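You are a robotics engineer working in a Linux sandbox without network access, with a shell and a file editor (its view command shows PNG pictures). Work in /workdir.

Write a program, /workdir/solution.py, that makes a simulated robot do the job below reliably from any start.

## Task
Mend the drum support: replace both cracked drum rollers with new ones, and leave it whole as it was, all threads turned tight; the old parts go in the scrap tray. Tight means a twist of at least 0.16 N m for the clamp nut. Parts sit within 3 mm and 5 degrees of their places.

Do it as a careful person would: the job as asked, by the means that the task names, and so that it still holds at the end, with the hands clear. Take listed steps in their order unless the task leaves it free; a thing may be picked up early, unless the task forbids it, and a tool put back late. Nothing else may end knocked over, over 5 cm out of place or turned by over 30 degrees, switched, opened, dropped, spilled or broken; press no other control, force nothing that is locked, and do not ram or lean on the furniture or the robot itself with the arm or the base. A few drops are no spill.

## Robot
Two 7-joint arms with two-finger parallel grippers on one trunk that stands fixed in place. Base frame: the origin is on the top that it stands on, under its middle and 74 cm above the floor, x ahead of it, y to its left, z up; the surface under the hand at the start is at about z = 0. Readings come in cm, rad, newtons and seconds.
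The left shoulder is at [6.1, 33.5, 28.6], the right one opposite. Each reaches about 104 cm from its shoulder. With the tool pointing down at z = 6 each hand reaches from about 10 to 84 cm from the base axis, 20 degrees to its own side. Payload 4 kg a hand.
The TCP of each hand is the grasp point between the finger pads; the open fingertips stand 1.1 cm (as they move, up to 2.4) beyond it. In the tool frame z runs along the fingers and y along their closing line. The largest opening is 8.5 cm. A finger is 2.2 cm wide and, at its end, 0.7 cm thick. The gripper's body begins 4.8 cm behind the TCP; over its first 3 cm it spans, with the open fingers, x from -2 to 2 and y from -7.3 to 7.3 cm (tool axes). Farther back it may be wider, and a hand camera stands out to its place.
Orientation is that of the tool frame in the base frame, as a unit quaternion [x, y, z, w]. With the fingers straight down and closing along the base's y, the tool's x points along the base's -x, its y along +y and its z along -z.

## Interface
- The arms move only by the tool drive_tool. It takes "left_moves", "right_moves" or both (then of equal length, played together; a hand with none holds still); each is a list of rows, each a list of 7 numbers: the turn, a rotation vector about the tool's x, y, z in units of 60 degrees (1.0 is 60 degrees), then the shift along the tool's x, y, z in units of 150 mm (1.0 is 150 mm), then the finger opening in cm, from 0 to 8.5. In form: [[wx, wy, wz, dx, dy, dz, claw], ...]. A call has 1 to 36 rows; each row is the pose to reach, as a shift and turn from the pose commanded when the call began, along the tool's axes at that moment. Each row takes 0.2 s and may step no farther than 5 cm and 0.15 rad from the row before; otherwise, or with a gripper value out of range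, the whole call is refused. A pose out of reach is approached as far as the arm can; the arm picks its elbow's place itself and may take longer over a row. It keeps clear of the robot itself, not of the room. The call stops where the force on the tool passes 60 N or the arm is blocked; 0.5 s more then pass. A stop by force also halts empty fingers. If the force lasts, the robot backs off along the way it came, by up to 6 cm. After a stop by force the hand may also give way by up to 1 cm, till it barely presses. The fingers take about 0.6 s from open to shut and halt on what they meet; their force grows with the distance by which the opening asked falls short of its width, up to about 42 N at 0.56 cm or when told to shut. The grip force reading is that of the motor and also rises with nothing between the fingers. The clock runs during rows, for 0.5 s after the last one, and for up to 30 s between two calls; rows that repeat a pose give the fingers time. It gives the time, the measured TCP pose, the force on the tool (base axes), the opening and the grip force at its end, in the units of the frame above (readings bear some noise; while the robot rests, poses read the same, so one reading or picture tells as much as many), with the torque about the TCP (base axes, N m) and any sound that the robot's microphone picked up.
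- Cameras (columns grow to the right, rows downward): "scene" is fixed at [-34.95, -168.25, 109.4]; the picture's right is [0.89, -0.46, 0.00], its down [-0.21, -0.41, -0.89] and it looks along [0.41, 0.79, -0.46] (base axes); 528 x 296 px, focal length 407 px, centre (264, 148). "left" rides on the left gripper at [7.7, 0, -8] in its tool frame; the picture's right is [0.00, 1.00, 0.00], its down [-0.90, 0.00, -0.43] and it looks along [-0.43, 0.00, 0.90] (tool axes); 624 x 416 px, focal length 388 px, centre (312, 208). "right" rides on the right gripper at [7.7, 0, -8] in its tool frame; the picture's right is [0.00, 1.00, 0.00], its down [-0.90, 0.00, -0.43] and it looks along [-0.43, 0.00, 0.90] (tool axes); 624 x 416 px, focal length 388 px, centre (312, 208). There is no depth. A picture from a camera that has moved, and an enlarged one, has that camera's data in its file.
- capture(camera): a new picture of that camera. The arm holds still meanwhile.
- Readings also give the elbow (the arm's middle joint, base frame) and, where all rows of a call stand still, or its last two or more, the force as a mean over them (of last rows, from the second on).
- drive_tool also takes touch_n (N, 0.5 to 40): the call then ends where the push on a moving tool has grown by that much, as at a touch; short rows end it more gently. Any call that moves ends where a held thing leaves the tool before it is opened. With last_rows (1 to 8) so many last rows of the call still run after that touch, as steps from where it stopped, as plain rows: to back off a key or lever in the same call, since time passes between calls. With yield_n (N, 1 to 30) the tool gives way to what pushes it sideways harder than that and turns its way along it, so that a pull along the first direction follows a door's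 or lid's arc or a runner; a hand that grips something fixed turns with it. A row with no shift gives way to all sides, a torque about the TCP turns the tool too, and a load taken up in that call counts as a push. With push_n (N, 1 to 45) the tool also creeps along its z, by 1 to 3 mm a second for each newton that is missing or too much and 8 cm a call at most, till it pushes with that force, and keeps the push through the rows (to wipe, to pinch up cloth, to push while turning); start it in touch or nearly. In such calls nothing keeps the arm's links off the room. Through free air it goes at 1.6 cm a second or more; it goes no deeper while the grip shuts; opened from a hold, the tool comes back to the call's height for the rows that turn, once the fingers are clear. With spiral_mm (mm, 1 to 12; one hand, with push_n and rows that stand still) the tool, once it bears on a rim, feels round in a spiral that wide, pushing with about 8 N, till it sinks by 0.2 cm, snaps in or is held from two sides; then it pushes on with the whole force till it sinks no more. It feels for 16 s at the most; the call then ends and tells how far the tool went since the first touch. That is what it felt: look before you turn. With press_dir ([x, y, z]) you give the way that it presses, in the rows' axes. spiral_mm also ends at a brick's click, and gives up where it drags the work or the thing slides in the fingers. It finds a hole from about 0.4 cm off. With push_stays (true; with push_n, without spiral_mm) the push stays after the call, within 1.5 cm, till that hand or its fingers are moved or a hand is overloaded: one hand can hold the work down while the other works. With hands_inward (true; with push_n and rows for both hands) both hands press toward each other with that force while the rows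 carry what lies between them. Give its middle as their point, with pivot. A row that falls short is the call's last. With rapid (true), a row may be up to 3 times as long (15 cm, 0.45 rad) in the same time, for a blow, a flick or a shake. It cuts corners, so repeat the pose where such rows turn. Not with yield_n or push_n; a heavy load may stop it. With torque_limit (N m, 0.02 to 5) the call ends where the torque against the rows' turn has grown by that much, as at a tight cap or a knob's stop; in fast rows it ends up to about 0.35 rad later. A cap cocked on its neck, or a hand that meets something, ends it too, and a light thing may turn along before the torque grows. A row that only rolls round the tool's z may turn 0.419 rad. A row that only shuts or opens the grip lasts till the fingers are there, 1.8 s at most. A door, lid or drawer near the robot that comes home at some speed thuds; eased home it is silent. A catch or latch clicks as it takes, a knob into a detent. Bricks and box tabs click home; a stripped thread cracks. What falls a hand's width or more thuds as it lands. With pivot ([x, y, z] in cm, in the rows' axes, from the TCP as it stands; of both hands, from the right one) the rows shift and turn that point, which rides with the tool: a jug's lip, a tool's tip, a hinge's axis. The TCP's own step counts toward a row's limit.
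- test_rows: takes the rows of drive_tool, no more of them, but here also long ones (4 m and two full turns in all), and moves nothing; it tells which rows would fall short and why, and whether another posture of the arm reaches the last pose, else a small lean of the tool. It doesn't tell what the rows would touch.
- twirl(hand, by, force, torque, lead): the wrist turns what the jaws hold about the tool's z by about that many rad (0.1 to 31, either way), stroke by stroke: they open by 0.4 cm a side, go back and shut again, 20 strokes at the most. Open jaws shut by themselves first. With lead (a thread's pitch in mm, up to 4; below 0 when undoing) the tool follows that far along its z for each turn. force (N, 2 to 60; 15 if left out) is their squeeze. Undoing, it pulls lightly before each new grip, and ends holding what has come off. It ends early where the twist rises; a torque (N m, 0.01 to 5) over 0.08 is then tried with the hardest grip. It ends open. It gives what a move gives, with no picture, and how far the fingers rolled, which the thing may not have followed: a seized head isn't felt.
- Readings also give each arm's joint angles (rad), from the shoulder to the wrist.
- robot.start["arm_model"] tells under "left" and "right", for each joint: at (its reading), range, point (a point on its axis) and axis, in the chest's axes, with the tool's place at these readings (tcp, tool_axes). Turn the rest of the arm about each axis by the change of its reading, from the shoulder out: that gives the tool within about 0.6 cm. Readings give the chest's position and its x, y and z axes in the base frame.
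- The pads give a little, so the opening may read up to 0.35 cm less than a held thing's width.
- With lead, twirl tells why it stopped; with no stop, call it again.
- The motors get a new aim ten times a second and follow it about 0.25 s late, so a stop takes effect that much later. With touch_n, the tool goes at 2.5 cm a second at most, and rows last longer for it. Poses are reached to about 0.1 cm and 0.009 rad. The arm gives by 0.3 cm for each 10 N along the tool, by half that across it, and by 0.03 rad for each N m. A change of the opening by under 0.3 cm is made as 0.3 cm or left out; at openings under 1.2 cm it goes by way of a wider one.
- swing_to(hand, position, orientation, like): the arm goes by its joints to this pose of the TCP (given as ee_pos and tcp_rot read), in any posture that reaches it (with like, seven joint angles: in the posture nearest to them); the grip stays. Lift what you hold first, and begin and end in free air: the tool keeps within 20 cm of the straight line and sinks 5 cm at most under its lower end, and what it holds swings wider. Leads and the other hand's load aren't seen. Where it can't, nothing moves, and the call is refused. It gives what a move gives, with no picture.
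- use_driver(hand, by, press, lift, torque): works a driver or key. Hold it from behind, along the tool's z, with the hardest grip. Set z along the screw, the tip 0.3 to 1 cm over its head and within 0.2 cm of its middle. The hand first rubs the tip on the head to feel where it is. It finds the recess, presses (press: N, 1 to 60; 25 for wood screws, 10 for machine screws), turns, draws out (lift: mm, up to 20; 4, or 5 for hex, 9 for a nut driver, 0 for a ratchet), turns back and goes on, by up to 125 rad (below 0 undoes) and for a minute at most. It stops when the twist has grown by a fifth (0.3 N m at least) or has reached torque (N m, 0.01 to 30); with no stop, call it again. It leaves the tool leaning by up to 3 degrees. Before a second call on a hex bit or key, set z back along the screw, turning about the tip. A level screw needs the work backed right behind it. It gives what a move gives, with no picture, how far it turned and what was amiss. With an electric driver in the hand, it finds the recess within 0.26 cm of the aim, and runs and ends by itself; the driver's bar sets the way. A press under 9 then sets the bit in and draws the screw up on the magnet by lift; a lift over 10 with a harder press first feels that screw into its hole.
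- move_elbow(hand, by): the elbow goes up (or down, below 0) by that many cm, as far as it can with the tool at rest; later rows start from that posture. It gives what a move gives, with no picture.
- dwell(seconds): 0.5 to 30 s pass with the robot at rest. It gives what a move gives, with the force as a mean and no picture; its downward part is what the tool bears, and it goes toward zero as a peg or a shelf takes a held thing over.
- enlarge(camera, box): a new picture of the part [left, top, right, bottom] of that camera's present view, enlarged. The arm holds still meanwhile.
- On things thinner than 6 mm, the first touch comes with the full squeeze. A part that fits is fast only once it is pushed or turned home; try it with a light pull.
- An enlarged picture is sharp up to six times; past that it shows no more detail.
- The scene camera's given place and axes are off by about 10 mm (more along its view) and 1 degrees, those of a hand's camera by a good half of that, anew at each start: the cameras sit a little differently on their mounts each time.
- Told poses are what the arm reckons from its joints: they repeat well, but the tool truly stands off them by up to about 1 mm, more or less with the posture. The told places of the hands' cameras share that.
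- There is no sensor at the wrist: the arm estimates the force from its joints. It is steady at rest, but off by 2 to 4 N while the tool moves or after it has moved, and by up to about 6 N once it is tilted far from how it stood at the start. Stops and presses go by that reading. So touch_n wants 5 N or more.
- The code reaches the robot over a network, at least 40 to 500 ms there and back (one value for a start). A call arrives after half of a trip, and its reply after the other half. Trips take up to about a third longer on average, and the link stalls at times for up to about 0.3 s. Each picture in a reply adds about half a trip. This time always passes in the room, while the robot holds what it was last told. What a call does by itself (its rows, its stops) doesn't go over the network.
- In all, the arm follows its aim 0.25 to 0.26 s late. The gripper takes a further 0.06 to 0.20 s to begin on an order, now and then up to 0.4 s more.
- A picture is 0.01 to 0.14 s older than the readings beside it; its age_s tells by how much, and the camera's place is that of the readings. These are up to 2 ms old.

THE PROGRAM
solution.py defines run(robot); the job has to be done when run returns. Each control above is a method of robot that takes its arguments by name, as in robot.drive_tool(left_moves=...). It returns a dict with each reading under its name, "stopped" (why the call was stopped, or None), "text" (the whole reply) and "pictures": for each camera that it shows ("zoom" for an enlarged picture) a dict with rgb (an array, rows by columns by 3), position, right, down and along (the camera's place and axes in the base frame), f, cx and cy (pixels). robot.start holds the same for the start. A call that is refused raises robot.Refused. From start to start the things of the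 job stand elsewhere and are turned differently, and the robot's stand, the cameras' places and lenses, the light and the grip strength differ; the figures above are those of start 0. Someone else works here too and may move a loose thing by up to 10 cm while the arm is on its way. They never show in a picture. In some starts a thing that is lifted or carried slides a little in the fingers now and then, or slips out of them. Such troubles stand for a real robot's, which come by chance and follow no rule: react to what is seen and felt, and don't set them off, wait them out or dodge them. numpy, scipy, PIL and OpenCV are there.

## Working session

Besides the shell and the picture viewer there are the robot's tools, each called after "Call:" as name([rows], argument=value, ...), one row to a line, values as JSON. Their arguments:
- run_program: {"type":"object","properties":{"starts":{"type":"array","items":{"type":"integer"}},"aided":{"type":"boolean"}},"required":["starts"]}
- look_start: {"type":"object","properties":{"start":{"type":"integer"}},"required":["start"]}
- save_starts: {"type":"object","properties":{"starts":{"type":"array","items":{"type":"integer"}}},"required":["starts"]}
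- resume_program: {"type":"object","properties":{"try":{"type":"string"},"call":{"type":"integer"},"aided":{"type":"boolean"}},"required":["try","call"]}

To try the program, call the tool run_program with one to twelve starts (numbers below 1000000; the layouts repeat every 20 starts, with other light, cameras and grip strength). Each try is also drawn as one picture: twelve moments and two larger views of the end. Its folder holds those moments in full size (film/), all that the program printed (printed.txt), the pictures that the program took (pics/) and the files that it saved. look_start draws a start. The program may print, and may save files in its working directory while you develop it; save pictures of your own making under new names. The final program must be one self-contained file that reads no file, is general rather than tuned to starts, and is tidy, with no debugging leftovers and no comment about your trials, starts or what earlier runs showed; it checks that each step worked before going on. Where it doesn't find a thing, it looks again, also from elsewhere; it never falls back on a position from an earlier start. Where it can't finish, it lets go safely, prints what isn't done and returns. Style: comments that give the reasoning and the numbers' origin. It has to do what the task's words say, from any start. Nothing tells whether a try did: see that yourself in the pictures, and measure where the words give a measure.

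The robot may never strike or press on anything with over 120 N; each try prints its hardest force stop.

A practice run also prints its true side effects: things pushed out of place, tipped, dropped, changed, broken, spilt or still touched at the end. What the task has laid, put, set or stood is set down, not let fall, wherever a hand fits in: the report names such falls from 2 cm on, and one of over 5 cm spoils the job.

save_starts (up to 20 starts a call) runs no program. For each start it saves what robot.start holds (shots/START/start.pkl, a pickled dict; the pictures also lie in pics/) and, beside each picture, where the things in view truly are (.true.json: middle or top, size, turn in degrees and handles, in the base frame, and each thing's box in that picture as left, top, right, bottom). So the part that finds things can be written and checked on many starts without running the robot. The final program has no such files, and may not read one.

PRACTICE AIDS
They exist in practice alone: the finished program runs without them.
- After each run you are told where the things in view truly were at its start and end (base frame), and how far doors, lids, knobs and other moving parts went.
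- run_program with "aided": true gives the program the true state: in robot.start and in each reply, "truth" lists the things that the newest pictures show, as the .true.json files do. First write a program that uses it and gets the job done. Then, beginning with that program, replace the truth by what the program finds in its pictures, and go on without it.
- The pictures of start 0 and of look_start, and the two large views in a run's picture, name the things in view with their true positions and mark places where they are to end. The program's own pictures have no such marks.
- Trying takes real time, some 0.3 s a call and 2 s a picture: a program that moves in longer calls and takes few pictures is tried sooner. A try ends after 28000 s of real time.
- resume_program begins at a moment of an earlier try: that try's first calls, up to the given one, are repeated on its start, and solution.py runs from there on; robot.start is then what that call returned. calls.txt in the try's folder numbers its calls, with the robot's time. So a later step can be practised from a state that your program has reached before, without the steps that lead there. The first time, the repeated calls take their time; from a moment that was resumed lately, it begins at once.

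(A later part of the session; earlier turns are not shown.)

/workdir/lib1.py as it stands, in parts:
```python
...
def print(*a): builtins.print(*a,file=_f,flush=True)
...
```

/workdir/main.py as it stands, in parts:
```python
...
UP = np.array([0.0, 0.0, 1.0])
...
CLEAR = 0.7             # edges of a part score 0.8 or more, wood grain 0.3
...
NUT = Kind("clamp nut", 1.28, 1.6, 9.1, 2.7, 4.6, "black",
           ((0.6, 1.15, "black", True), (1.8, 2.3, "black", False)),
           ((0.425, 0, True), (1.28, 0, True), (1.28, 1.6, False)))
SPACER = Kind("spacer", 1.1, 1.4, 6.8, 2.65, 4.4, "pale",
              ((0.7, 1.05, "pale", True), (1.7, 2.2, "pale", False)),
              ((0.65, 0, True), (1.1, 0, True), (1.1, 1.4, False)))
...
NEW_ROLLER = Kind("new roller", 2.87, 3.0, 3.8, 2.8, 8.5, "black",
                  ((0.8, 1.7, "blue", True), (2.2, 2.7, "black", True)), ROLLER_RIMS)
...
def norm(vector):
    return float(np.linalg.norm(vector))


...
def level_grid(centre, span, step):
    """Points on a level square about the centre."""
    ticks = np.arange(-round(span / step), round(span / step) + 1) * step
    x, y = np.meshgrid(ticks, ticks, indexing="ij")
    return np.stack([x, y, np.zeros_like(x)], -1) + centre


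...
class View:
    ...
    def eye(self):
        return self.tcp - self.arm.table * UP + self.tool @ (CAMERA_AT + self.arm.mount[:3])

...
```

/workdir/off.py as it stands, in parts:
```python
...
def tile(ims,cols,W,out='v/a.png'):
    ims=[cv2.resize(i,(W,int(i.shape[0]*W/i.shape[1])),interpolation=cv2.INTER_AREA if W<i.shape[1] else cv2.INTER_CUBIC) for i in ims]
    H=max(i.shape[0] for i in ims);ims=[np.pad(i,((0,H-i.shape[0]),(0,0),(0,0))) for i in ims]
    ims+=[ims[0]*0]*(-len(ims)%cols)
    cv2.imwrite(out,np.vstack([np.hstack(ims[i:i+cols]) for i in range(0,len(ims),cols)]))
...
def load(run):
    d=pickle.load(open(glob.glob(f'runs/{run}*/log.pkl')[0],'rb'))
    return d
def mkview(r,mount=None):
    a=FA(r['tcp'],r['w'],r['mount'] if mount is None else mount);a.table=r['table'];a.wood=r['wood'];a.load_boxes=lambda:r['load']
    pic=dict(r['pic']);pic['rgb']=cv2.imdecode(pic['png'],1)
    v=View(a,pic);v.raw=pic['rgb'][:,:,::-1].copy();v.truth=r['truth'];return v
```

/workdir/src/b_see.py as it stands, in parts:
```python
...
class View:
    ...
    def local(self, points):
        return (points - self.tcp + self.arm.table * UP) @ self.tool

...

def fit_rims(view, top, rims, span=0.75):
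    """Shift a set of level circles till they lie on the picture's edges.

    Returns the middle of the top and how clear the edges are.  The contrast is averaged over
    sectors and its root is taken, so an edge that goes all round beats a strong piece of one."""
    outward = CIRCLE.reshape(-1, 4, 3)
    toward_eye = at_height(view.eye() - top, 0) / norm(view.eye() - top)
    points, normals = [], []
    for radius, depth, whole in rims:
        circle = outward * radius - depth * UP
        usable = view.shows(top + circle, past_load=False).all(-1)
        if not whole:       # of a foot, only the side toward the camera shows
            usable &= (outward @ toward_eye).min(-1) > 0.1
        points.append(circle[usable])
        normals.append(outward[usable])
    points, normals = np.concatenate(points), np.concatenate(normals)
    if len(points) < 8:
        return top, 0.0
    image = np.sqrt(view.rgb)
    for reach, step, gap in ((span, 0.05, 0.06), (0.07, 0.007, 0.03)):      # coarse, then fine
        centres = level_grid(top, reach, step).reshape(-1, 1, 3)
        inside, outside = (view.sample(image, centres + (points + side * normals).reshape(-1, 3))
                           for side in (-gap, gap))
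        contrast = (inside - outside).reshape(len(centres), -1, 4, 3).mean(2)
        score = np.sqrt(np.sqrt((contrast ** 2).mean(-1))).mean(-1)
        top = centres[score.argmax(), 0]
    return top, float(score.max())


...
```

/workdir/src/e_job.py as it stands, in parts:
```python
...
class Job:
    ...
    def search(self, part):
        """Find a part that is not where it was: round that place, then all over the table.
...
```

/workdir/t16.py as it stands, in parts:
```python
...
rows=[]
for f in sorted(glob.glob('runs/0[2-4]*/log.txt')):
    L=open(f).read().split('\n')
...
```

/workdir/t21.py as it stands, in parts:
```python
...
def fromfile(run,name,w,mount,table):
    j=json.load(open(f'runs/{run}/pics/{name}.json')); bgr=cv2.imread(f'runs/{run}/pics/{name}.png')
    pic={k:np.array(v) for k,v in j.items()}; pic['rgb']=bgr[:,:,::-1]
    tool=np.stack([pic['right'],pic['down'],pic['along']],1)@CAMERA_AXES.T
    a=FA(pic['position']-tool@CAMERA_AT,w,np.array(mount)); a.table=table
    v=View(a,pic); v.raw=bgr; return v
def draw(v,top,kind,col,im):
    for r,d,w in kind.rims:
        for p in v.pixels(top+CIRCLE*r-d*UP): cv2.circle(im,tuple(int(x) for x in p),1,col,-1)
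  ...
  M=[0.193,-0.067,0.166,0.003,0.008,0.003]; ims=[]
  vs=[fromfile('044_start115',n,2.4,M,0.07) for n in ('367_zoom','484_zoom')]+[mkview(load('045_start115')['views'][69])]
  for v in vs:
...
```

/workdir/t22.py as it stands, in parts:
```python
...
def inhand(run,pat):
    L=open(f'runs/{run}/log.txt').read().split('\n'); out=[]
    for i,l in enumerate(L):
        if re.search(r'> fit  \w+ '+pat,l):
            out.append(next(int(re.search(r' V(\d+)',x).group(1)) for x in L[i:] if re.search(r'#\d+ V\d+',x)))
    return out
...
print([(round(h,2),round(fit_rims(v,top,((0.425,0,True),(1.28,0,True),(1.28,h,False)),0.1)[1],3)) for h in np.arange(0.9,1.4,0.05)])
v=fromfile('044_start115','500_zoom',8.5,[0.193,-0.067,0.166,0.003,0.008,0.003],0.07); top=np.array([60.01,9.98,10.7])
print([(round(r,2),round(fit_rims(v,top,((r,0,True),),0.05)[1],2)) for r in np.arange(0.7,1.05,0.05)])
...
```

View /workdir/v/a.png

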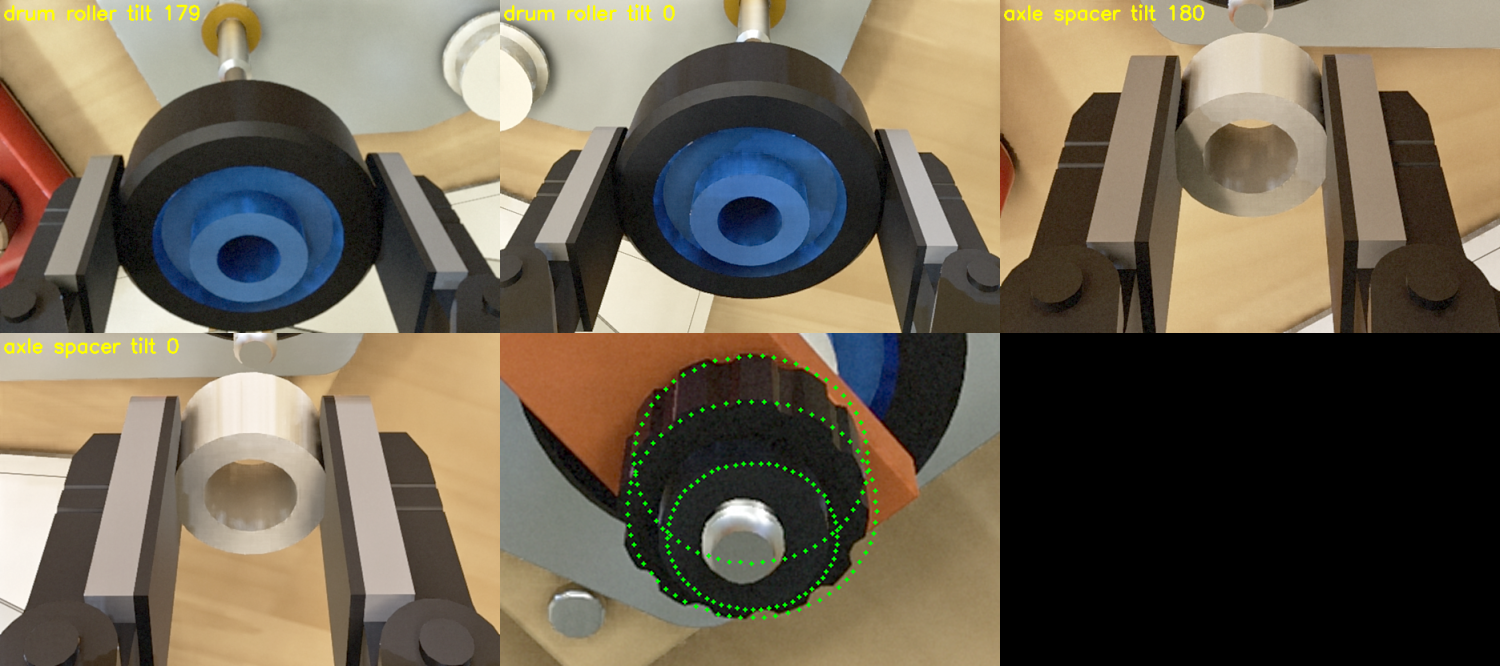

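```bash
cd /workdir && cat off.py; cat x5.py; ls runs/046_start115 runs/045_start115; ls shots | head -30; python - <<'E'
import json,glob
f=sorted(glob.glob('/workdir/shots/*/pics/*scene*.true.json')+glob.glob('/workdir/shots/*/*scene*.true.json'))
print(f[:2])
d=json.load(open(f[0]))
for t in (d if isinstance(d,list) else d.get('things',d)): print(t)
E
```

```text
import pickle,numpy as np,cv2,json
exec(open('src/a_head.py').read()+open('src/b_see.py').read())
class FA:
    def __init__(s,p,w,mount=None):
        s.told_position=np.array(p,float);s.width=w;s.mount=np.zeros(6) if mount is None else mount;s.table=0.;s.wood=np.array([0.22,0.42,4.95])
    def load_boxes(s): return []
def startview(s,h):
    st=pickle.load(open(f'shots/{s}/start.pkl','rb'))
    return View(FA(st[h+'_ee_pos'],8.5),st['pictures'][h])
COL=dict(wood=(60,90,120),pale=(255,255,255),black=(0,160,0),blue=(255,100,0),amber=(0,255,255),orange=(0,140,255),red=(0,0,255))
def lab(v):
    im=np.zeros(v.rgb.shape,np.uint8)
    for k,c in COL.items(): im[v.masks[k]]=c
    return im
def tile(ims,cols,W,out='v/a.png'):
    ims=[cv2.resize(i,(W,int(i.shape[0]*W/i.shape[1])),interpolation=cv2.INTER_AREA if W<i.shape[1] else cv2.INTER_CUBIC) for i in ims]
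    H=max(i.shape[0] for i in ims);ims=[np.pad(i,((0,H-i.shape[0]),(0,0),(0,0))) for i in ims]
    ims+=[ims[0]*0]*(-len(ims)%cols)
    cv2.imwrite(out,np.vstack([np.hstack(ims[i:i+cols]) for i in range(0,len(ims),cols)]))
import glob
def load(run):
    d=pickle.load(open(glob.glob(f'runs/{run}*/log.pkl')[0],'rb'))
    return d
def mkview(r,mount=None):
    a=FA(r['tcp'],r['w'],r['mount'] if mount is None else mount);a.table=r['table'];a.wood=r['wood'];a.load_boxes=lambda:r['load']
    pic=dict(r['pic']);pic['rgb']=cv2.imdecode(pic['png'],1)
    v=View(a,pic);v.raw=pic['rgb'][:,:,::-1].copy();v.truth=r['truth'];return v
MODE = 'a'
def run(robot):
    job, done = _restore(robot, '024_start42', 133)
    arm = job.arms[1]
    p0 = arm.aim.copy()
    if MODE == 'a':
        arm.set_fingers(0.0)
        for k in range(3):
            print(arm.drive(p0 + 2.5 * UP, step=0.2, touch_n=12), arm.position, arm.width, arm.reply['left_force'])
        arm.look()
    if MODE == 'b':
        print(arm.twirl(by=6, lead=PITCH, force=20, torque=TIGHT), arm.position)
        for k in range(2):
            t = arm.twirl(by=-20, lead=-PITCH, force=40); print(t, arm.position)
            if 'come off' in t: break
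        arm.look()
runs/045_start115:
calls.txt
film
film.png
log.pkl
log.txt
pics
printed.txt
solution.py

runs/046_start115:
calls.txt
film
film.png
pics
printed.txt
solution.py
0
1
10
11
12
13
14
15
16
17
18
19
2
3
4
5
6
7
8
9
['/workdir/shots/0/pics/000_scene.true.json', '/workdir/shots/1/pics/000_scene.true.json']
{'name': 'tie bar', 'centre': [55.0, 0.0, 8.6], 'size': [23.2, 2.6, 0.9], 'yaw': -90.0, 'tilt': 0, 'foot_top_z': [8.2, 9.1], 'box': [257, 142, 282, 162]}
{'name': 'drum roller', 'centre': [44.9, 5.1, 1.5], 'size': [5.8, 5.7, 3.0], 'yaw': -126.0, 'tilt': 0, 'foot_top_z': [0.0, 3.0], 'box': [243, 159, 254, 167]}
{'name': 'axle spacer', 'centre': [55.0, 10.0, 7.5], 'size': [2.2, 2.2, 1.4], 'yaw': -90.0, 'tilt': 0, 'foot_top_z': [6.8, 8.2]}
{'name': 'drum roller', 'centre': [72.4, 27.6, 1.5], 'size': [5.8, 5.7, 3.0], 'yaw': 19.0, 'tilt': 0, 'foot_top_z': [0.0, 3.0], 'box': [268, 133, 278, 140]}
{'name': 'axle spacer', 'centre': [55.0, -10.0, 7.5], 'size': [2.2, 2.2, 1.4], 'yaw': -90.0, 'tilt': 0, 'foot_top_z': [6.8, 8.2]}
{'name': 'clamp nut', 'centre': [55.0, 10.0, 9.9], 'size': [2.6, 2.6, 1.6], 'yaw': -90.0, 'tilt': 0, 'foot_top_z': [9.1, 10.7]}
{'name': 'clamp nut', 'centre': [55.0, -10.0, 9.9], 'size': [2.6, 2.6, 1.6], 'yaw': -90.0, 'tilt': 0, 'foot_top_z': [9.1, 10.7]}
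{'name': 'cracked drum roller', 'centre': [55.0, 10.0, 5.3], 'size': [5.8, 5.7, 3.0], 'yaw': -90.0, 'tilt': 0, 'foot_top_z': [3.8, 6.8], 'box': [255, 145, 265, 153]}
{'name': 'cracked drum roller', 'centre': [55.0, -10.0, 5.3], 'size': [5.8, 5.7, 3.0], 'yaw': -90.0, 'tilt': 0, 'foot_top_z': [3.8, 6.8], 'box': [273, 161, 284, 170]}
{'name': 'scrap', 'top': [55.0, -29.0, 0.4], 'size': [12.4, 18.4], 'yaw': -90.0}
{'name': 'scrap tray', 'centre': [55.0, -29.0, 1.5], 'size': [13.0, 19.0, 3.0], 'yaw': -90.0, 'tilt': 0, 'foot_top_z': [0.0, 3.0], 'box': [275, 176, 321, 203]}
{'name': 'leaflet', 'centre': [82.0, -10.6, 13.3], 'size': [42.0, 19.3, 26.5], 'yaw': -83.0, 'tilt': 0, 'foot_top_z': [0.0, 26.5], 'box': [285, 103, 363, 185]}
```

```bash
cd /workdir && grep -B4 -m3 "= hole_in_hand" runs/043_start47/log.txt | cut -c1-220; ls runs/*/log.pkl | wc -l; nproc; grep -c "= hole_in_hand" runs/04*/log.txt | tr '\n' ' '
```

```text
 > fit  right new roller0@[30.85, 4.11, 0.0]
  #250 drive r  t 947.3 p [42.37, 7.04, 15.95] F [0.4, -1.4, -1.4] w 5.76 J [0.6, 0.7, -0.5, 1.4, 0.4, 1.1, 2.1] 
   #251 V56 roller[42.4, 7.1, 14.7]t0 thrust washer[42.5, 7.0, 3.7]t0
   = fit_rims V56 [42.45, 7.04, 16.17] 1.00 -> ([42.4, 6.99, 16.17],1.45)
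  = hole_in_hand  right -> [0.03, -0.05, 0.24]
--
 > fit  right new roller1@[13.28, 15.89, 0.0]
  #265 drive r  t 979.8 p [28.45, 21.25, 15.99] F [2.1, 0.5, 0.2] w 5.81 J [0.9, 0.9, -0.6, 1.2, 0.4, 1.2, 2.1] 
   #266 V59 thrust washer[28.2, 21.2, 3.7]t0 roller[28.3, 21.2, 14.6]t1
   = fit_rims V59 [28.33, 21.2, 16.04] 1.00 -> ([28.27, 21.12, 16.04],1.41)
  = hole_in_hand  right -> [-0.18, -0.13, 0.07]
--
 > fit  right spacer0@[42.59, -16.27, 0.0]
  #283 drive r  t 1018.9 p [42.46, 7.16, 15.98] F [1.5, -0.4, 1.7] w 2.11 J [0.5, 0.7, -0.5, 1.4, 0.4, 1.1, 2.1] 
   #284 V62 roller[42.4, 7.1, 5.3]t0 spacer[42.4, 7.1, 14.0]t0
   = fit_rims V62 [42.46, 7.15, 14.71] 1.00 -> ([42.39, 7.12, 14.71],1.42)
  = hole_in_hand  right -> [-0.07, -0.04, -1.25]
90
2
runs/040_start24/log.txt:0 runs/041_start42/log.txt:0 runs/042_start24/log.txt:0 runs/042_start27/log.txt:7 runs/042_start28/log.txt:7 runs/042_start33/log.txt:7 runs/042_start39/log.txt:7 runs/042_start42/log.txt:7 runs/042_start47/log.txt:3 runs/042_start50/log.txt:0 runs/042_start52/log.txt:7 runs/042_start53/log.txt:7 runs/042_start57/log.txt:7 runs/042_start59/log.txt:2 runs/043_start47/log.txt:7 runs/043_start50/log.txt:7 runs/043_start59/log.txt:7 runs/043_start61/log.txt:7 runs/043_start62/log.txt:7 runs/043_start63/log.txt:7 runs/043_start66/log.txt:7 runs/043_start69/log.txt:7 runs/043_start70/log.txt:7 runs/043_start71/log.txt:7 runs/043_start74/log.txt:7 runs/043_start78/log.txt:7 runs/045_start115/log.txt:7 
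```

```bash
cd /workdir && cp -r src src_044 && python - <<'E'
import re
s=open('src/b_see.py').read()
s=s.replace('''def fit_rims(view, top, rims, span=0.75):
    """Shift a set of level circles till they lie on the picture's edges.

    Returns the middle of the top and how clear the edges are.  The contrast is averaged over
    sectors and its root is taken, so an edge that goes all round beats a strong piece of one."""
''','''def fit_rims(view, top, rims, span=0.75, pinched=False):
    """Shift a set of level circles till they lie on the picture's edges.

    Returns the middle of the top and how clear the edges are.  The contrast is averaged over
    sectors and its root is taken, so an edge that goes all round beats a strong piece of one.
    A pinched part can only be midway between the fingers, give or take the pads' 0.15."""
''')
s=s.replace('''        centres = level_grid(top, reach, step).reshape(-1, 1, 3)
''','''        centres = level_grid(top, reach, step).reshape(-1, 1, 3)
        if pinched:
            centres = centres[abs(view.local(centres[:, 0])[:, 1]) < 0.15]
''')
open('src/b_see.py','w').write(s)
E
cat > t23.py <<'E'
from off import *
import re,sys,time
K={'clamp nut':NUT,'spacer':SPACER,'new roller':NEW_ROLLER}
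NUT2=replace(NUT,rims=((0.425,0,True),(1.28,0,True),(1.28,1.13,False)))
rows=[]
for f in sorted(glob.glob('runs/0[2-4]*/log.txt')):
    run=f.split('/')[1]
    L=open(f).read().split('\n'); d=None; kind=None
    for i,l in enumerate(L):
        m=re.search(r'> fit  \w+ ([a-z ]+?)(\d|None)@',l)
        if m: kind=K.get(m.group(1))
        if '= hole_in_hand' in l and kind:
            j=i-1
            while not re.search(r'#\d+ V\d+',L[j]): j-=1
            m=re.search(r'fit_rims V(\d+) (\[.*?\])',L[j+1])
            if not m: continue
            try: d=d or load(run)
            except Exception: break
            v=mkview(d['views'][int(m.group(1))]); top=np.array(eval(m.group(2)))
            T=[t for t in (v.truth or []) if 'centre' in t and t['name'].split()[-1]==kind.name.split()[-1]]
            t=min(T,key=lambda t:norm(np.array(t['centre'])-v.tcp)) if T else None
            tt=(np.array(t['centre'])+kind.height/2*UP) if t and norm(np.array(t['centre'])-v.tcp)<4 else None
            res=[]
            for k,p in ((kind,False),(NUT2 if kind is NUT else kind,True)):
                s,c=fit_rims(v,top,k.rims,1.0,p); res.append([*((s-top)@v.tool),c])
            rows.append(dict(run=run,v=int(m.group(1)),kind=kind.name,res=np.array(res),y0=v.local(top)[1],true=None if tt is None else (tt-top)@v.tool,tilt=t and t['tilt']))
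pickle.dump(rows,open('ih.pkl','wb'))
for k in K:
    R=[r for r in rows if r['kind']==k]; A=np.array([r['res'] for r in R]); print(k,len(R))
    for n in (0,1):
        print('  x',np.percentile(A[:,n,0],[0,5,50,95,100]).round(2),'y',np.percentile(A[:,n,1]+[r['y0'] for r in R],[0,5,50,95,100]).round(2),'c',np.percentile(A[:,n,3],[0,5,50,95,100]).round(2))
    for r in R:
        if norm(r['res'][0,:2]-r['res'][1,:2])>0.08 or r['res'][1,3]<0.8 or abs(r['res'][1,0])>0.2: print('   ',r['run'],r['v'],r['res'][:,[0,1,3]].round(2).tolist(),None if r['true'] is None else r['true'].round(2),r['tilt'])
E
time python t23.py
```

```text
clamp nut 58
  x [-0.71 -0.09  0.01  0.09  0.15] y [-0.48 -0.04 -0.    0.04  0.05] c [0.9  0.96 1.13 1.41 1.43]
  x [-0.27 -0.07  0.01  0.09  0.14] y [-0.04 -0.04 -0.    0.04  0.05] c [0.97 1.05 1.33 1.5  1.59]
    024_start23 96 [[-0.27, -0.02, 0.96], [-0.27, -0.02, 1.02]] [-0.02  0.01 -0.35] 0
    043_start61 87 [[-0.71, -0.49, 1.04], [-0.03, 0.03, 1.2]] [-0.05  0.02 -0.1 ] 0
spacer 59
  x [-0.29 -0.07  0.02  0.1   0.16] y [-0.04 -0.04 -0.    0.04  0.05] c [1.11 1.26 1.39 1.54 1.62]
  x [-0.29 -0.07  0.02  0.1   0.16] y [-0.04 -0.04 -0.    0.04  0.05] c [1.11 1.26 1.39 1.54 1.62]
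    045_start115 58 [[-0.29, -0.02, 1.11], [-0.29, -0.02, 1.11]] [-0.05 -0.02 -0.28] 0
new roller 64
  x [-0.13 -0.06  0.02  0.11  0.53] y [-0.12 -0.07 -0.01  0.04  0.06] c [0.82 1.17 1.35 1.49 1.56]
  x [-0.13 -0.06  0.02  0.11  0.53] y [-0.12 -0.07 -0.01  0.04  0.06] c [0.82 1.17 1.35 1.49 1.56]
    024_start39 60 [[0.5, -0.1, 0.82], [0.5, -0.1, 0.82]] [-0.01 -0.1   0.66] 1
    024_start39 61 [[0.53, -0.12, 0.82], [0.53, -0.12, 0.82]] [-0.01 -0.    0.63] 0
    043_start70 81 [[0.4, 0.04, 0.84], [0.4, 0.04, 0.84]] [-0.34 -0.04  0.91] 1
real	0m19.822s
user	0m17.581s
sys	0m1.222s
```

```bash
cd /workdir && cat > t24.py <<'E'
from t21 import *
NUT2=replace(NUT,rims=((0.425,0,True),(1.28,0,True),(1.28,1.13,False)))
M=[0.193,-0.067,0.166,0.003,0.008,0.003]; ims=[]
for n in ('367_zoom','484_zoom'):
    v=fromfile('044_start115',n,2.4,M,0.07)
    tcp=v.tcp-0.07*UP; top=tcp-1.16*UP
    for k,p in ((NUT,False),(NUT2,False),(NUT,True),(NUT2,True)):
        s,c=fit_rims(v,top,k.rims,1.0,p); print(n,((s-top)@v.tool).round(2),round(c,2))
    fits=[fit_rims(v,top-sl*UP,NUT2.rims,0.75,True) for sl in np.arange(-0.5,0.96,0.05)]
    b=max(fits,key=lambda f:f[1]); print('  best',((b[0]-top)@v.tool).round(2),b[1])
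    im=np.clip(255*(v.raw/255.)**0.45,0,255).astype(np.uint8); draw(v,s,NUT2,(0,255,0),im); draw(v,b[0],NUT2,(0,0,255),im); ims.append(im[:,100:520])
tile(ims,2,520)
E
python t24.py; grep -n "FOUND\|hole_in_hand\|spiral\|push_n" runs/043_start61/log.txt | tail -12 | cut -c1-250; grep -h "push_n" runs/0[34]*/log.txt | wc -l
```

```text
367_zoom [-0.06 -0.05  0.  ] 0.92
367_zoom [-0.05 -0.04  0.  ] 1.13
367_zoom [-0.06 -0.05  0.  ] 0.92
367_zoom [-0.05 -0.04  0.  ] 1.13
  best [ 0.03 -0.05 -0.1 ] 1.1939334869384766
484_zoom [-0.33 -0.53  0.  ] 0.87
484_zoom [-0.52  0.03  0.  ] 0.84
484_zoom [-0.07 -0.02  0.  ] 0.78
484_zoom [-0.52  0.03  0.  ] 0.84
  best [ 0.04 -0.02  0.35] 0.9757096171379089
382:  #253 drive l {'push_n': 10} t 1013.7 p [54.93, 4.95, 10.57] F [-4.8, 0.9, 8.7] w 5.79 J [0.2, 0.9, -0.6, 1.3, 0.5, 1.1, 2.0] 
411:  = hole_in_hand  right -> [-0.14, 0.04, -1.22]
436:  = hole_in_hand  right -> [0.06, -0.03, -1.21]
441:  #291 drive r {'push_n': 10} t 1098.1 p [55.0, 5.03, 10.46] F [-5.1, -1.8, 11.0] w 2.03 J [0.4, 1.0, -0.6, 1.1, 0.5, 1.2, 2.1] 
444:  #294 drive r {'push_n': 10, 'spiral_mm': 4} t 1119.0 p [54.89, 5.09, 9.39] F [0.0, -6.7, 7.0] w 2.03 J [0.4, 1.0, -0.6, 1.1, 0.5, 1.2, 2.0] ['the right tool went since the first touch: [-0.12, 0.05, -0.04]']
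484: FOUND tie barNone@[40.09, -3.89, 0.0] fitted False tilt 0.00 head 89.91 TRUE [40.0, -3.9, 0.5]t0y-90.0
521: FOUND tie barNone@[39.99, -3.91, 0.0] fitted False tilt 0.00 head 89.96 TRUE [40.0, -3.9, 0.5]t0y-90.0
542:  = hole_in_hand  right -> [-0.03, 7.09, -1.69]
568:  = hole_in_hand  right -> [-0.04, 0.0, -0.9]
633:  = hole_in_hand  left -> [-0.07, 0.01, -1.19]
637:  #395 drive l {'push_n': 10} t 1497.6 p [55.19, 5.09, 13.93] F [-4.1, 1.8, 10.5] w 2.4 J [0.2, 0.8, -0.6, 1.3, 0.5, 1.2, 2.0] 
640:  #398 drive l {'push_n': 10, 'spiral_mm': 4} t 1504.9 p [55.03, 5.04, 12.73] F [-0.7, 0.4, 1.5] w 2.4 J [0.2, 0.8, -0.6, 1.3, 0.5, 1.1, 2.0] ['the left tool went since the first touch: [-0.18, -0.04, -1.21]', 'stopped in row 3 (left hand): it sa
48
```

View /workdir/v/a.png

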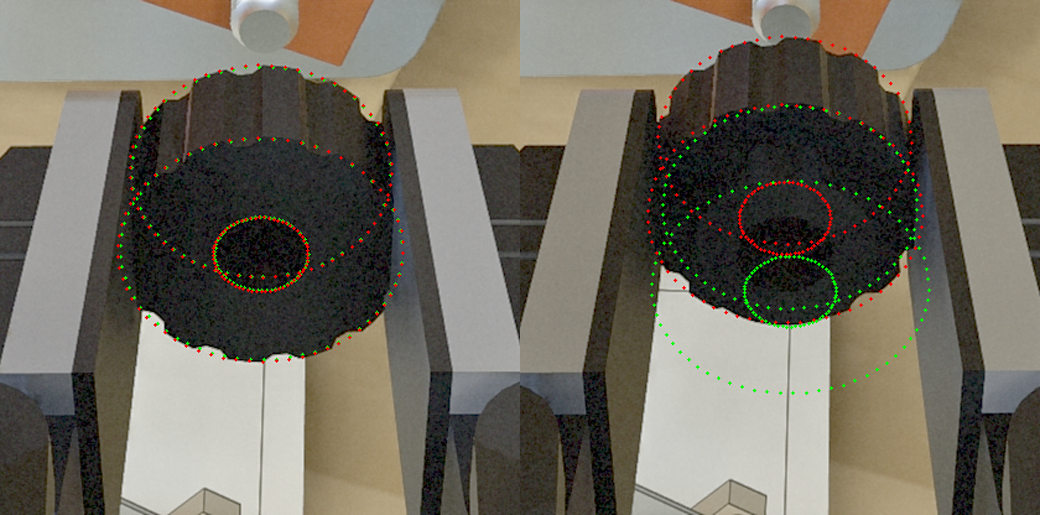

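```bash
cd /workdir && cat > t24.py <<'E'
from t21 import *
NUT2=replace(NUT,rims=((0.425,0,True),(1.28,0,True),(1.28,1.13,False)))
M=[0.193,-0.067,0.166,0.003,0.008,0.003]
def hih(v,top,k,p):
    s,c=fit_rims(v,top,k.rims,1.0,p); s0=s
    if norm(s-top)>0.2 or c<CLEAR:
        s,c=max((fit_rims(v,top-sl*UP,k.rims,0.75,p) for sl in np.arange(-0.5,0.96,0.05)),key=lambda f:f[1])
    return s0,s,c
for v,name in ((fromfile('044_start115','367_zoom',2.4,M,0.07),'115'),(mkview(load('043_start61')['views'][87]),'61')):
    tcp=v.tcp-v.arm.table*UP
    for dz in (0.7,0.9,1.0,1.1,1.2,1.3,1.5):
        out=[]
        for k,p in ((NUT,False),(NUT2,True)):
            s0,s,c=hih(v,tcp-dz*UP,k,p); out+=[((s0-tcp)@v.tool).round(2),((s-tcp)@v.tool).round(2),round(c,2),'|']
        print(name,dz,*out)
E
python t24.py; sed -n 1,12p runs/044_start115/calls.txt | cut -c1-200; sed -n '335,350p' runs/044_start115/calls.txt | cut -c1-260
```

```text
115 0.7 [-0.63 -1.3   0.71] [ 0.21 -0.49  0.2 ] 1.01 | [ 0.4  -0.01  0.7 ] [ 0.03 -0.04  1.05] 1.2 |
115 0.9 [-0.49 -0.56  0.9 ] [-0.54 -0.56  0.95] 1.01 | [ 0.16 -0.04  0.9 ] [ 0.16 -0.04  0.9 ] 1.06 |
115 1.0 [-0.59 -0.56  1.  ] [-0.54 -0.56  0.95] 1.01 | [ 0.08 -0.04  1.  ] [ 0.08 -0.04  1.  ] 1.19 |
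115 1.1 [-0.01 -0.04  1.1 ] [-0.01 -0.04  1.1 ] 0.96 | [-0.01 -0.04  1.1 ] [-0.01 -0.04  1.1 ] 1.18 |
115 1.2 [-0.12 -0.03  1.2 ] [-0.12 -0.03  1.2 ] 0.91 | [-0.09 -0.04  1.2 ] [-0.09 -0.04  1.2 ] 1.08 |
115 1.3 [-0.21 -0.04  1.3 ] [-0.54 -0.56  0.95] 1.01 | [-0.21 -0.04  1.3 ] [ 0.03 -0.04  1.05] 1.2 |
115 1.5 [-0.36  0.01  1.5 ] [-0.59 -0.56  1.  ] 1.0 | [-0.35  0.01  1.5 ] [ 0.03 -0.04  1.05] 1.2 |
61 0.7 [-0.51 -1.16  0.7 ] [ 0.17 -0.42  0.35] 1.06 | [-0.32 -0.06  0.7 ] [0.05 0.03 1.2 ] 1.21 |
61 0.9 [-0.71 -1.18  0.9 ] [ 0.12 -0.43  0.4 ] 1.06 | [0.33 0.03 0.9 ] [0.05 0.03 1.2 ] 1.21 |
61 1.0 [-0.44 -0.47  1.  ] [ 0.04 -0.43  0.5 ] 1.04 | [0.21 0.04 1.  ] [0.05 0.03 1.2 ] 1.21 |
61 1.1 [-0.53 -0.48  1.1 ] [-0.53 -0.48  1.1 ] 1.04 | [0.13 0.04 1.1 ] [0.13 0.04 1.1 ] 1.13 |
61 1.2 [-0.63 -0.48  1.2 ] [-0.53 -0.48  1.1 ] 1.04 | [0.05 0.03 1.2 ] [0.05 0.03 1.2 ] 1.21 |
61 1.3 [-0.03  0.03  1.3 ] [-0.03  0.03  1.3 ] 0.98 | [-0.03  0.03  1.3 ] [-0.03  0.03  1.3 ] 1.18 |
61 1.5 [-0.9  -0.53  1.5 ] [-0.53 -0.48  1.1 ] 1.04 | [-0.16  0.02  1.5 ] [-0.16  0.02  1.5 ] 1.02 |
1 1.1 s drive_tool
2 4.3 s move_elbow
3 7.5 s drive_tool
4 8.7 s drive_tool
5 12.3 s drive_tool
6 16.8 s drive_tool
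7 17.2 s capture
8 20.5 s drive_tool
9 20.9 s capture
10 23.4 s drive_tool
11 23.8 s capture
12 26.3 s drive_tool
335 1447.0 s drive_tool
336 1455.0 s drive_tool
337 1456.5 s drive_tool
338 1457.7 s drive_tool
339 1512.7 s twirl
340 1514.4 s drive_tool
341 1514.8 s enlarge
342 1519.5 s drive_tool
343 1520.0 s capture
344 1522.6 s drive_tool
345 1522.9 s capture
346 1525.7 s drive_tool
347 1526.0 s capture
348 1528.7 s drive_tool
349 1529.2 s capture
350 1532.1 s drive_tool
```

```bash
cd /workdir && cat > t25.py <<'E'
from t21 import *
import re
NUT2=replace(NUT,rims=((0.425,0,True),(1.28,0,True),(1.28,1.13,False)))
def pr(v,top,k):
    s,c=fit_rims(v,top,k.rims,1.0); ray=top-v.eye()
    return [-ray[2]*((s-top)[:2]@ray[:2])/(ray[:2]@ray[:2]),((s-top)@v.tool)[1],norm(s-top),c]
A=[];names=[]
for f in sorted(glob.glob('runs/0[2-4]*/log.txt')):
    run=f.split('/')[1]; L=open(f).read().split('\n'); d=None
    for i,l in enumerate(L):
        if '= proud' in l:
            m=re.search(r'fit_rims V(\d+) (\[.*?\])',L[i-1])
            if not m: continue
            d=d or load(run); v=mkview(d['views'][int(m.group(1))]); top=np.array(eval(m.group(2)))
            if abs(top[2]-10.7)>0.01: continue
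            A.append([pr(v,top,NUT),pr(v,top,NUT2)]); names.append((run,m.group(1)))
A=np.array(A); print(len(A))
for n in (0,1):
    for j,t in enumerate(('proud','side','norm','clar')): print(n,t,np.percentile(A[:,n,j],[0,5,50,95,100]).round(2))
print([(names[i],A[i].round(2).tolist()) for i in np.argsort(-A[:,1,2])[:4]])
L=open('runs/045_start115/log.txt').read(); print(re.findall(r'CAL.*',L))
m=re.search(r'CAL left (\[.*?\]) (\[\[.*?\]\])',L); top=np.array(eval(m.group(2)))[1]; top[2]=10.7
v=fromfile('044_start115','500_zoom',8.5,eval(m.group(1)),0.07)
print('inverted',np.round(pr(v,top,NUT),2),np.round(pr(v,top,NUT2),2))
# heights at set_down of spacers
z=[]
for f in sorted(glob.glob('runs/0[2-4]*/log.txt')):
    L=open(f).read().split('\n')
    for i,l in enumerate(L):
        if re.search(r'> set_aside  \w+ spacer',l):
            t=[x for x in L[i:i+12] if 'TOUCH' in x]
            if t: z.append((eval(re.search(r' p (\[.*?\])',t[-1]).group(1))[2]-float(re.search(r'CAL %s .* table (\S+)'%l.split()[2],'\n'.join(L)).group(1))) if 'CAL' in '\n'.join(L) else np.nan)
print(len(z),np.nanpercentile(z,[0,5,25,50,75,95,100]).round(2))
E
python t25.py; python - <<'E'
import pickle
s=pickle.load(open('/workdir/shots/0/start.pkl','rb'))
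m=s['arm_model']['left']
print(m.keys() if isinstance(m,dict) else type(m))
print([j['range'] for j in (m['joints'] if isinstance(m,dict) else m)])
E
```

```text
58
0 proud [-0.07 -0.04  0.06  0.13  0.25]
0 side [-0.09 -0.03  0.    0.04  0.06]
0 norm [0.01 0.01 0.04 0.08 0.14]
0 clar [1.22 1.36 1.45 1.56 1.57]
1 proud [-0.07 -0.05  0.05  0.11  0.25]
1 side [-0.09 -0.03  0.    0.03  0.05]
1 norm [0.01 0.01 0.04 0.08 0.14]
1 clar [1.12 1.41 1.52 1.61 1.63]
[(('043_start74', '106'), [[0.25, -0.02, 0.14, 1.54], [0.25, -0.02, 0.14, 1.58]]), (('043_start50', '98'), [[0.1, -0.09, 0.1, 1.51], [0.07, -0.09, 0.09, 1.55]]), (('043_start71', '96'), [[0.15, -0.01, 0.08, 1.48], [0.15, -0.01, 0.08, 1.54]]), (('043_start50', '94'), [[0.11, 0.06, 0.09, 1.54], [0.1, 0.05, 0.08, 1.59]])]
['CAL right [-0.198, 0.133, -0.334, -0.005, -0.0, 0.005] [[60.0, -10.05, 11.05], [60.0, 9.97, 11.05]] table 0.06', 'CAL left [0.193, -0.067, 0.166, 0.003, 0.008, 0.003] [[60.02, -10.02, 11.05], [60.01, 9.98, 11.05]] table 0.07']
inverted [ 0.11 -0.09  0.11  1.27] [ 0.13 -0.09  0.12  1.19]
71 [2.36 2.46 2.6  2.65 2.72 2.83 2.9 ]
dict_keys(['at', 'range', 'point', 'axis', 'slides', 'tcp', 'tool_axes'])Traceback (most recent call last):
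  File "<stdin>", line 5, in <module>
KeyError: 'joints'
```

```bash
cd /workdir && sed -i 's/^def pr(v,top,k):/HEAD=replace(NUT,rims=((1.28,0,True),(1.28,1.13,False)))\ndef pr(v,top,k):/; s/pr(v,top,NUT)/pr(v,top,HEAD)/g' t25.py && python t25.py | cut -c1-400; python - <<'E'
import pickle
s=pickle.load(open('/workdir/shots/0/start.pkl','rb'))
print(s['arm_model']['left']['range'])
E
```

```text
58
0 proud [-0.58 -0.08  0.    0.06  0.15]
0 side [-0.1  -0.03  0.01  0.04  0.05]
0 norm [0.   0.01 0.03 0.08 0.36]
0 clar [1.22 1.28 1.38 1.52 1.6 ]
1 proud [-0.07 -0.05  0.05  0.11  0.25]
1 side [-0.09 -0.03  0.    0.03  0.05]
1 norm [0.01 0.01 0.04 0.08 0.14]
1 clar [1.12 1.41 1.52 1.61 1.63]
[(('043_start74', '106'), [[0.15, -0.02, 0.09, 1.35], [0.25, -0.02, 0.14, 1.58]]), (('043_start50', '98'), [[0.03, -0.1, 0.1, 1.38], [0.07, -0.09, 0.09, 1.55]]), (('043_start71', '96'), [[0.07, 0.0, 0.04, 1.3], [0.15, -0.01, 0.08, 1.54]]), (('043_start50', '94'), [[0.04, 0.05, 0.06, 1.35], [0.1, 0.05, 0.08, 1.59]])]
['CAL right [-0.198, 0.133, -0.334, -0.005, -0.0, 0.005] [[60.0, -10.05, 11.05], [60.0, 9.97, 11.05]] table 0.06', 'CAL left [0.193, -0.067, 0.166, 0.003, 0.008, 0.003] [[60.02, -10.02, 11.05], [60.01, 9.98, 11.05]] table 0.07']
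inverted [-0.55 -0.15  0.35  1.  ] [ 0.13 -0.09  0.12  1.19]
71 [2.36 2.46 2.6  2.65 2.72 2.83 2.9 ]
[[-3.05433, 3.05433], [-2.19911, 2.19911], [-3.05433, 3.05433], [0.03491, 2.53073], [-3.05433, 3.05433], [-2.04204, 2.04204], [-3.05433, 3.05433]]
```

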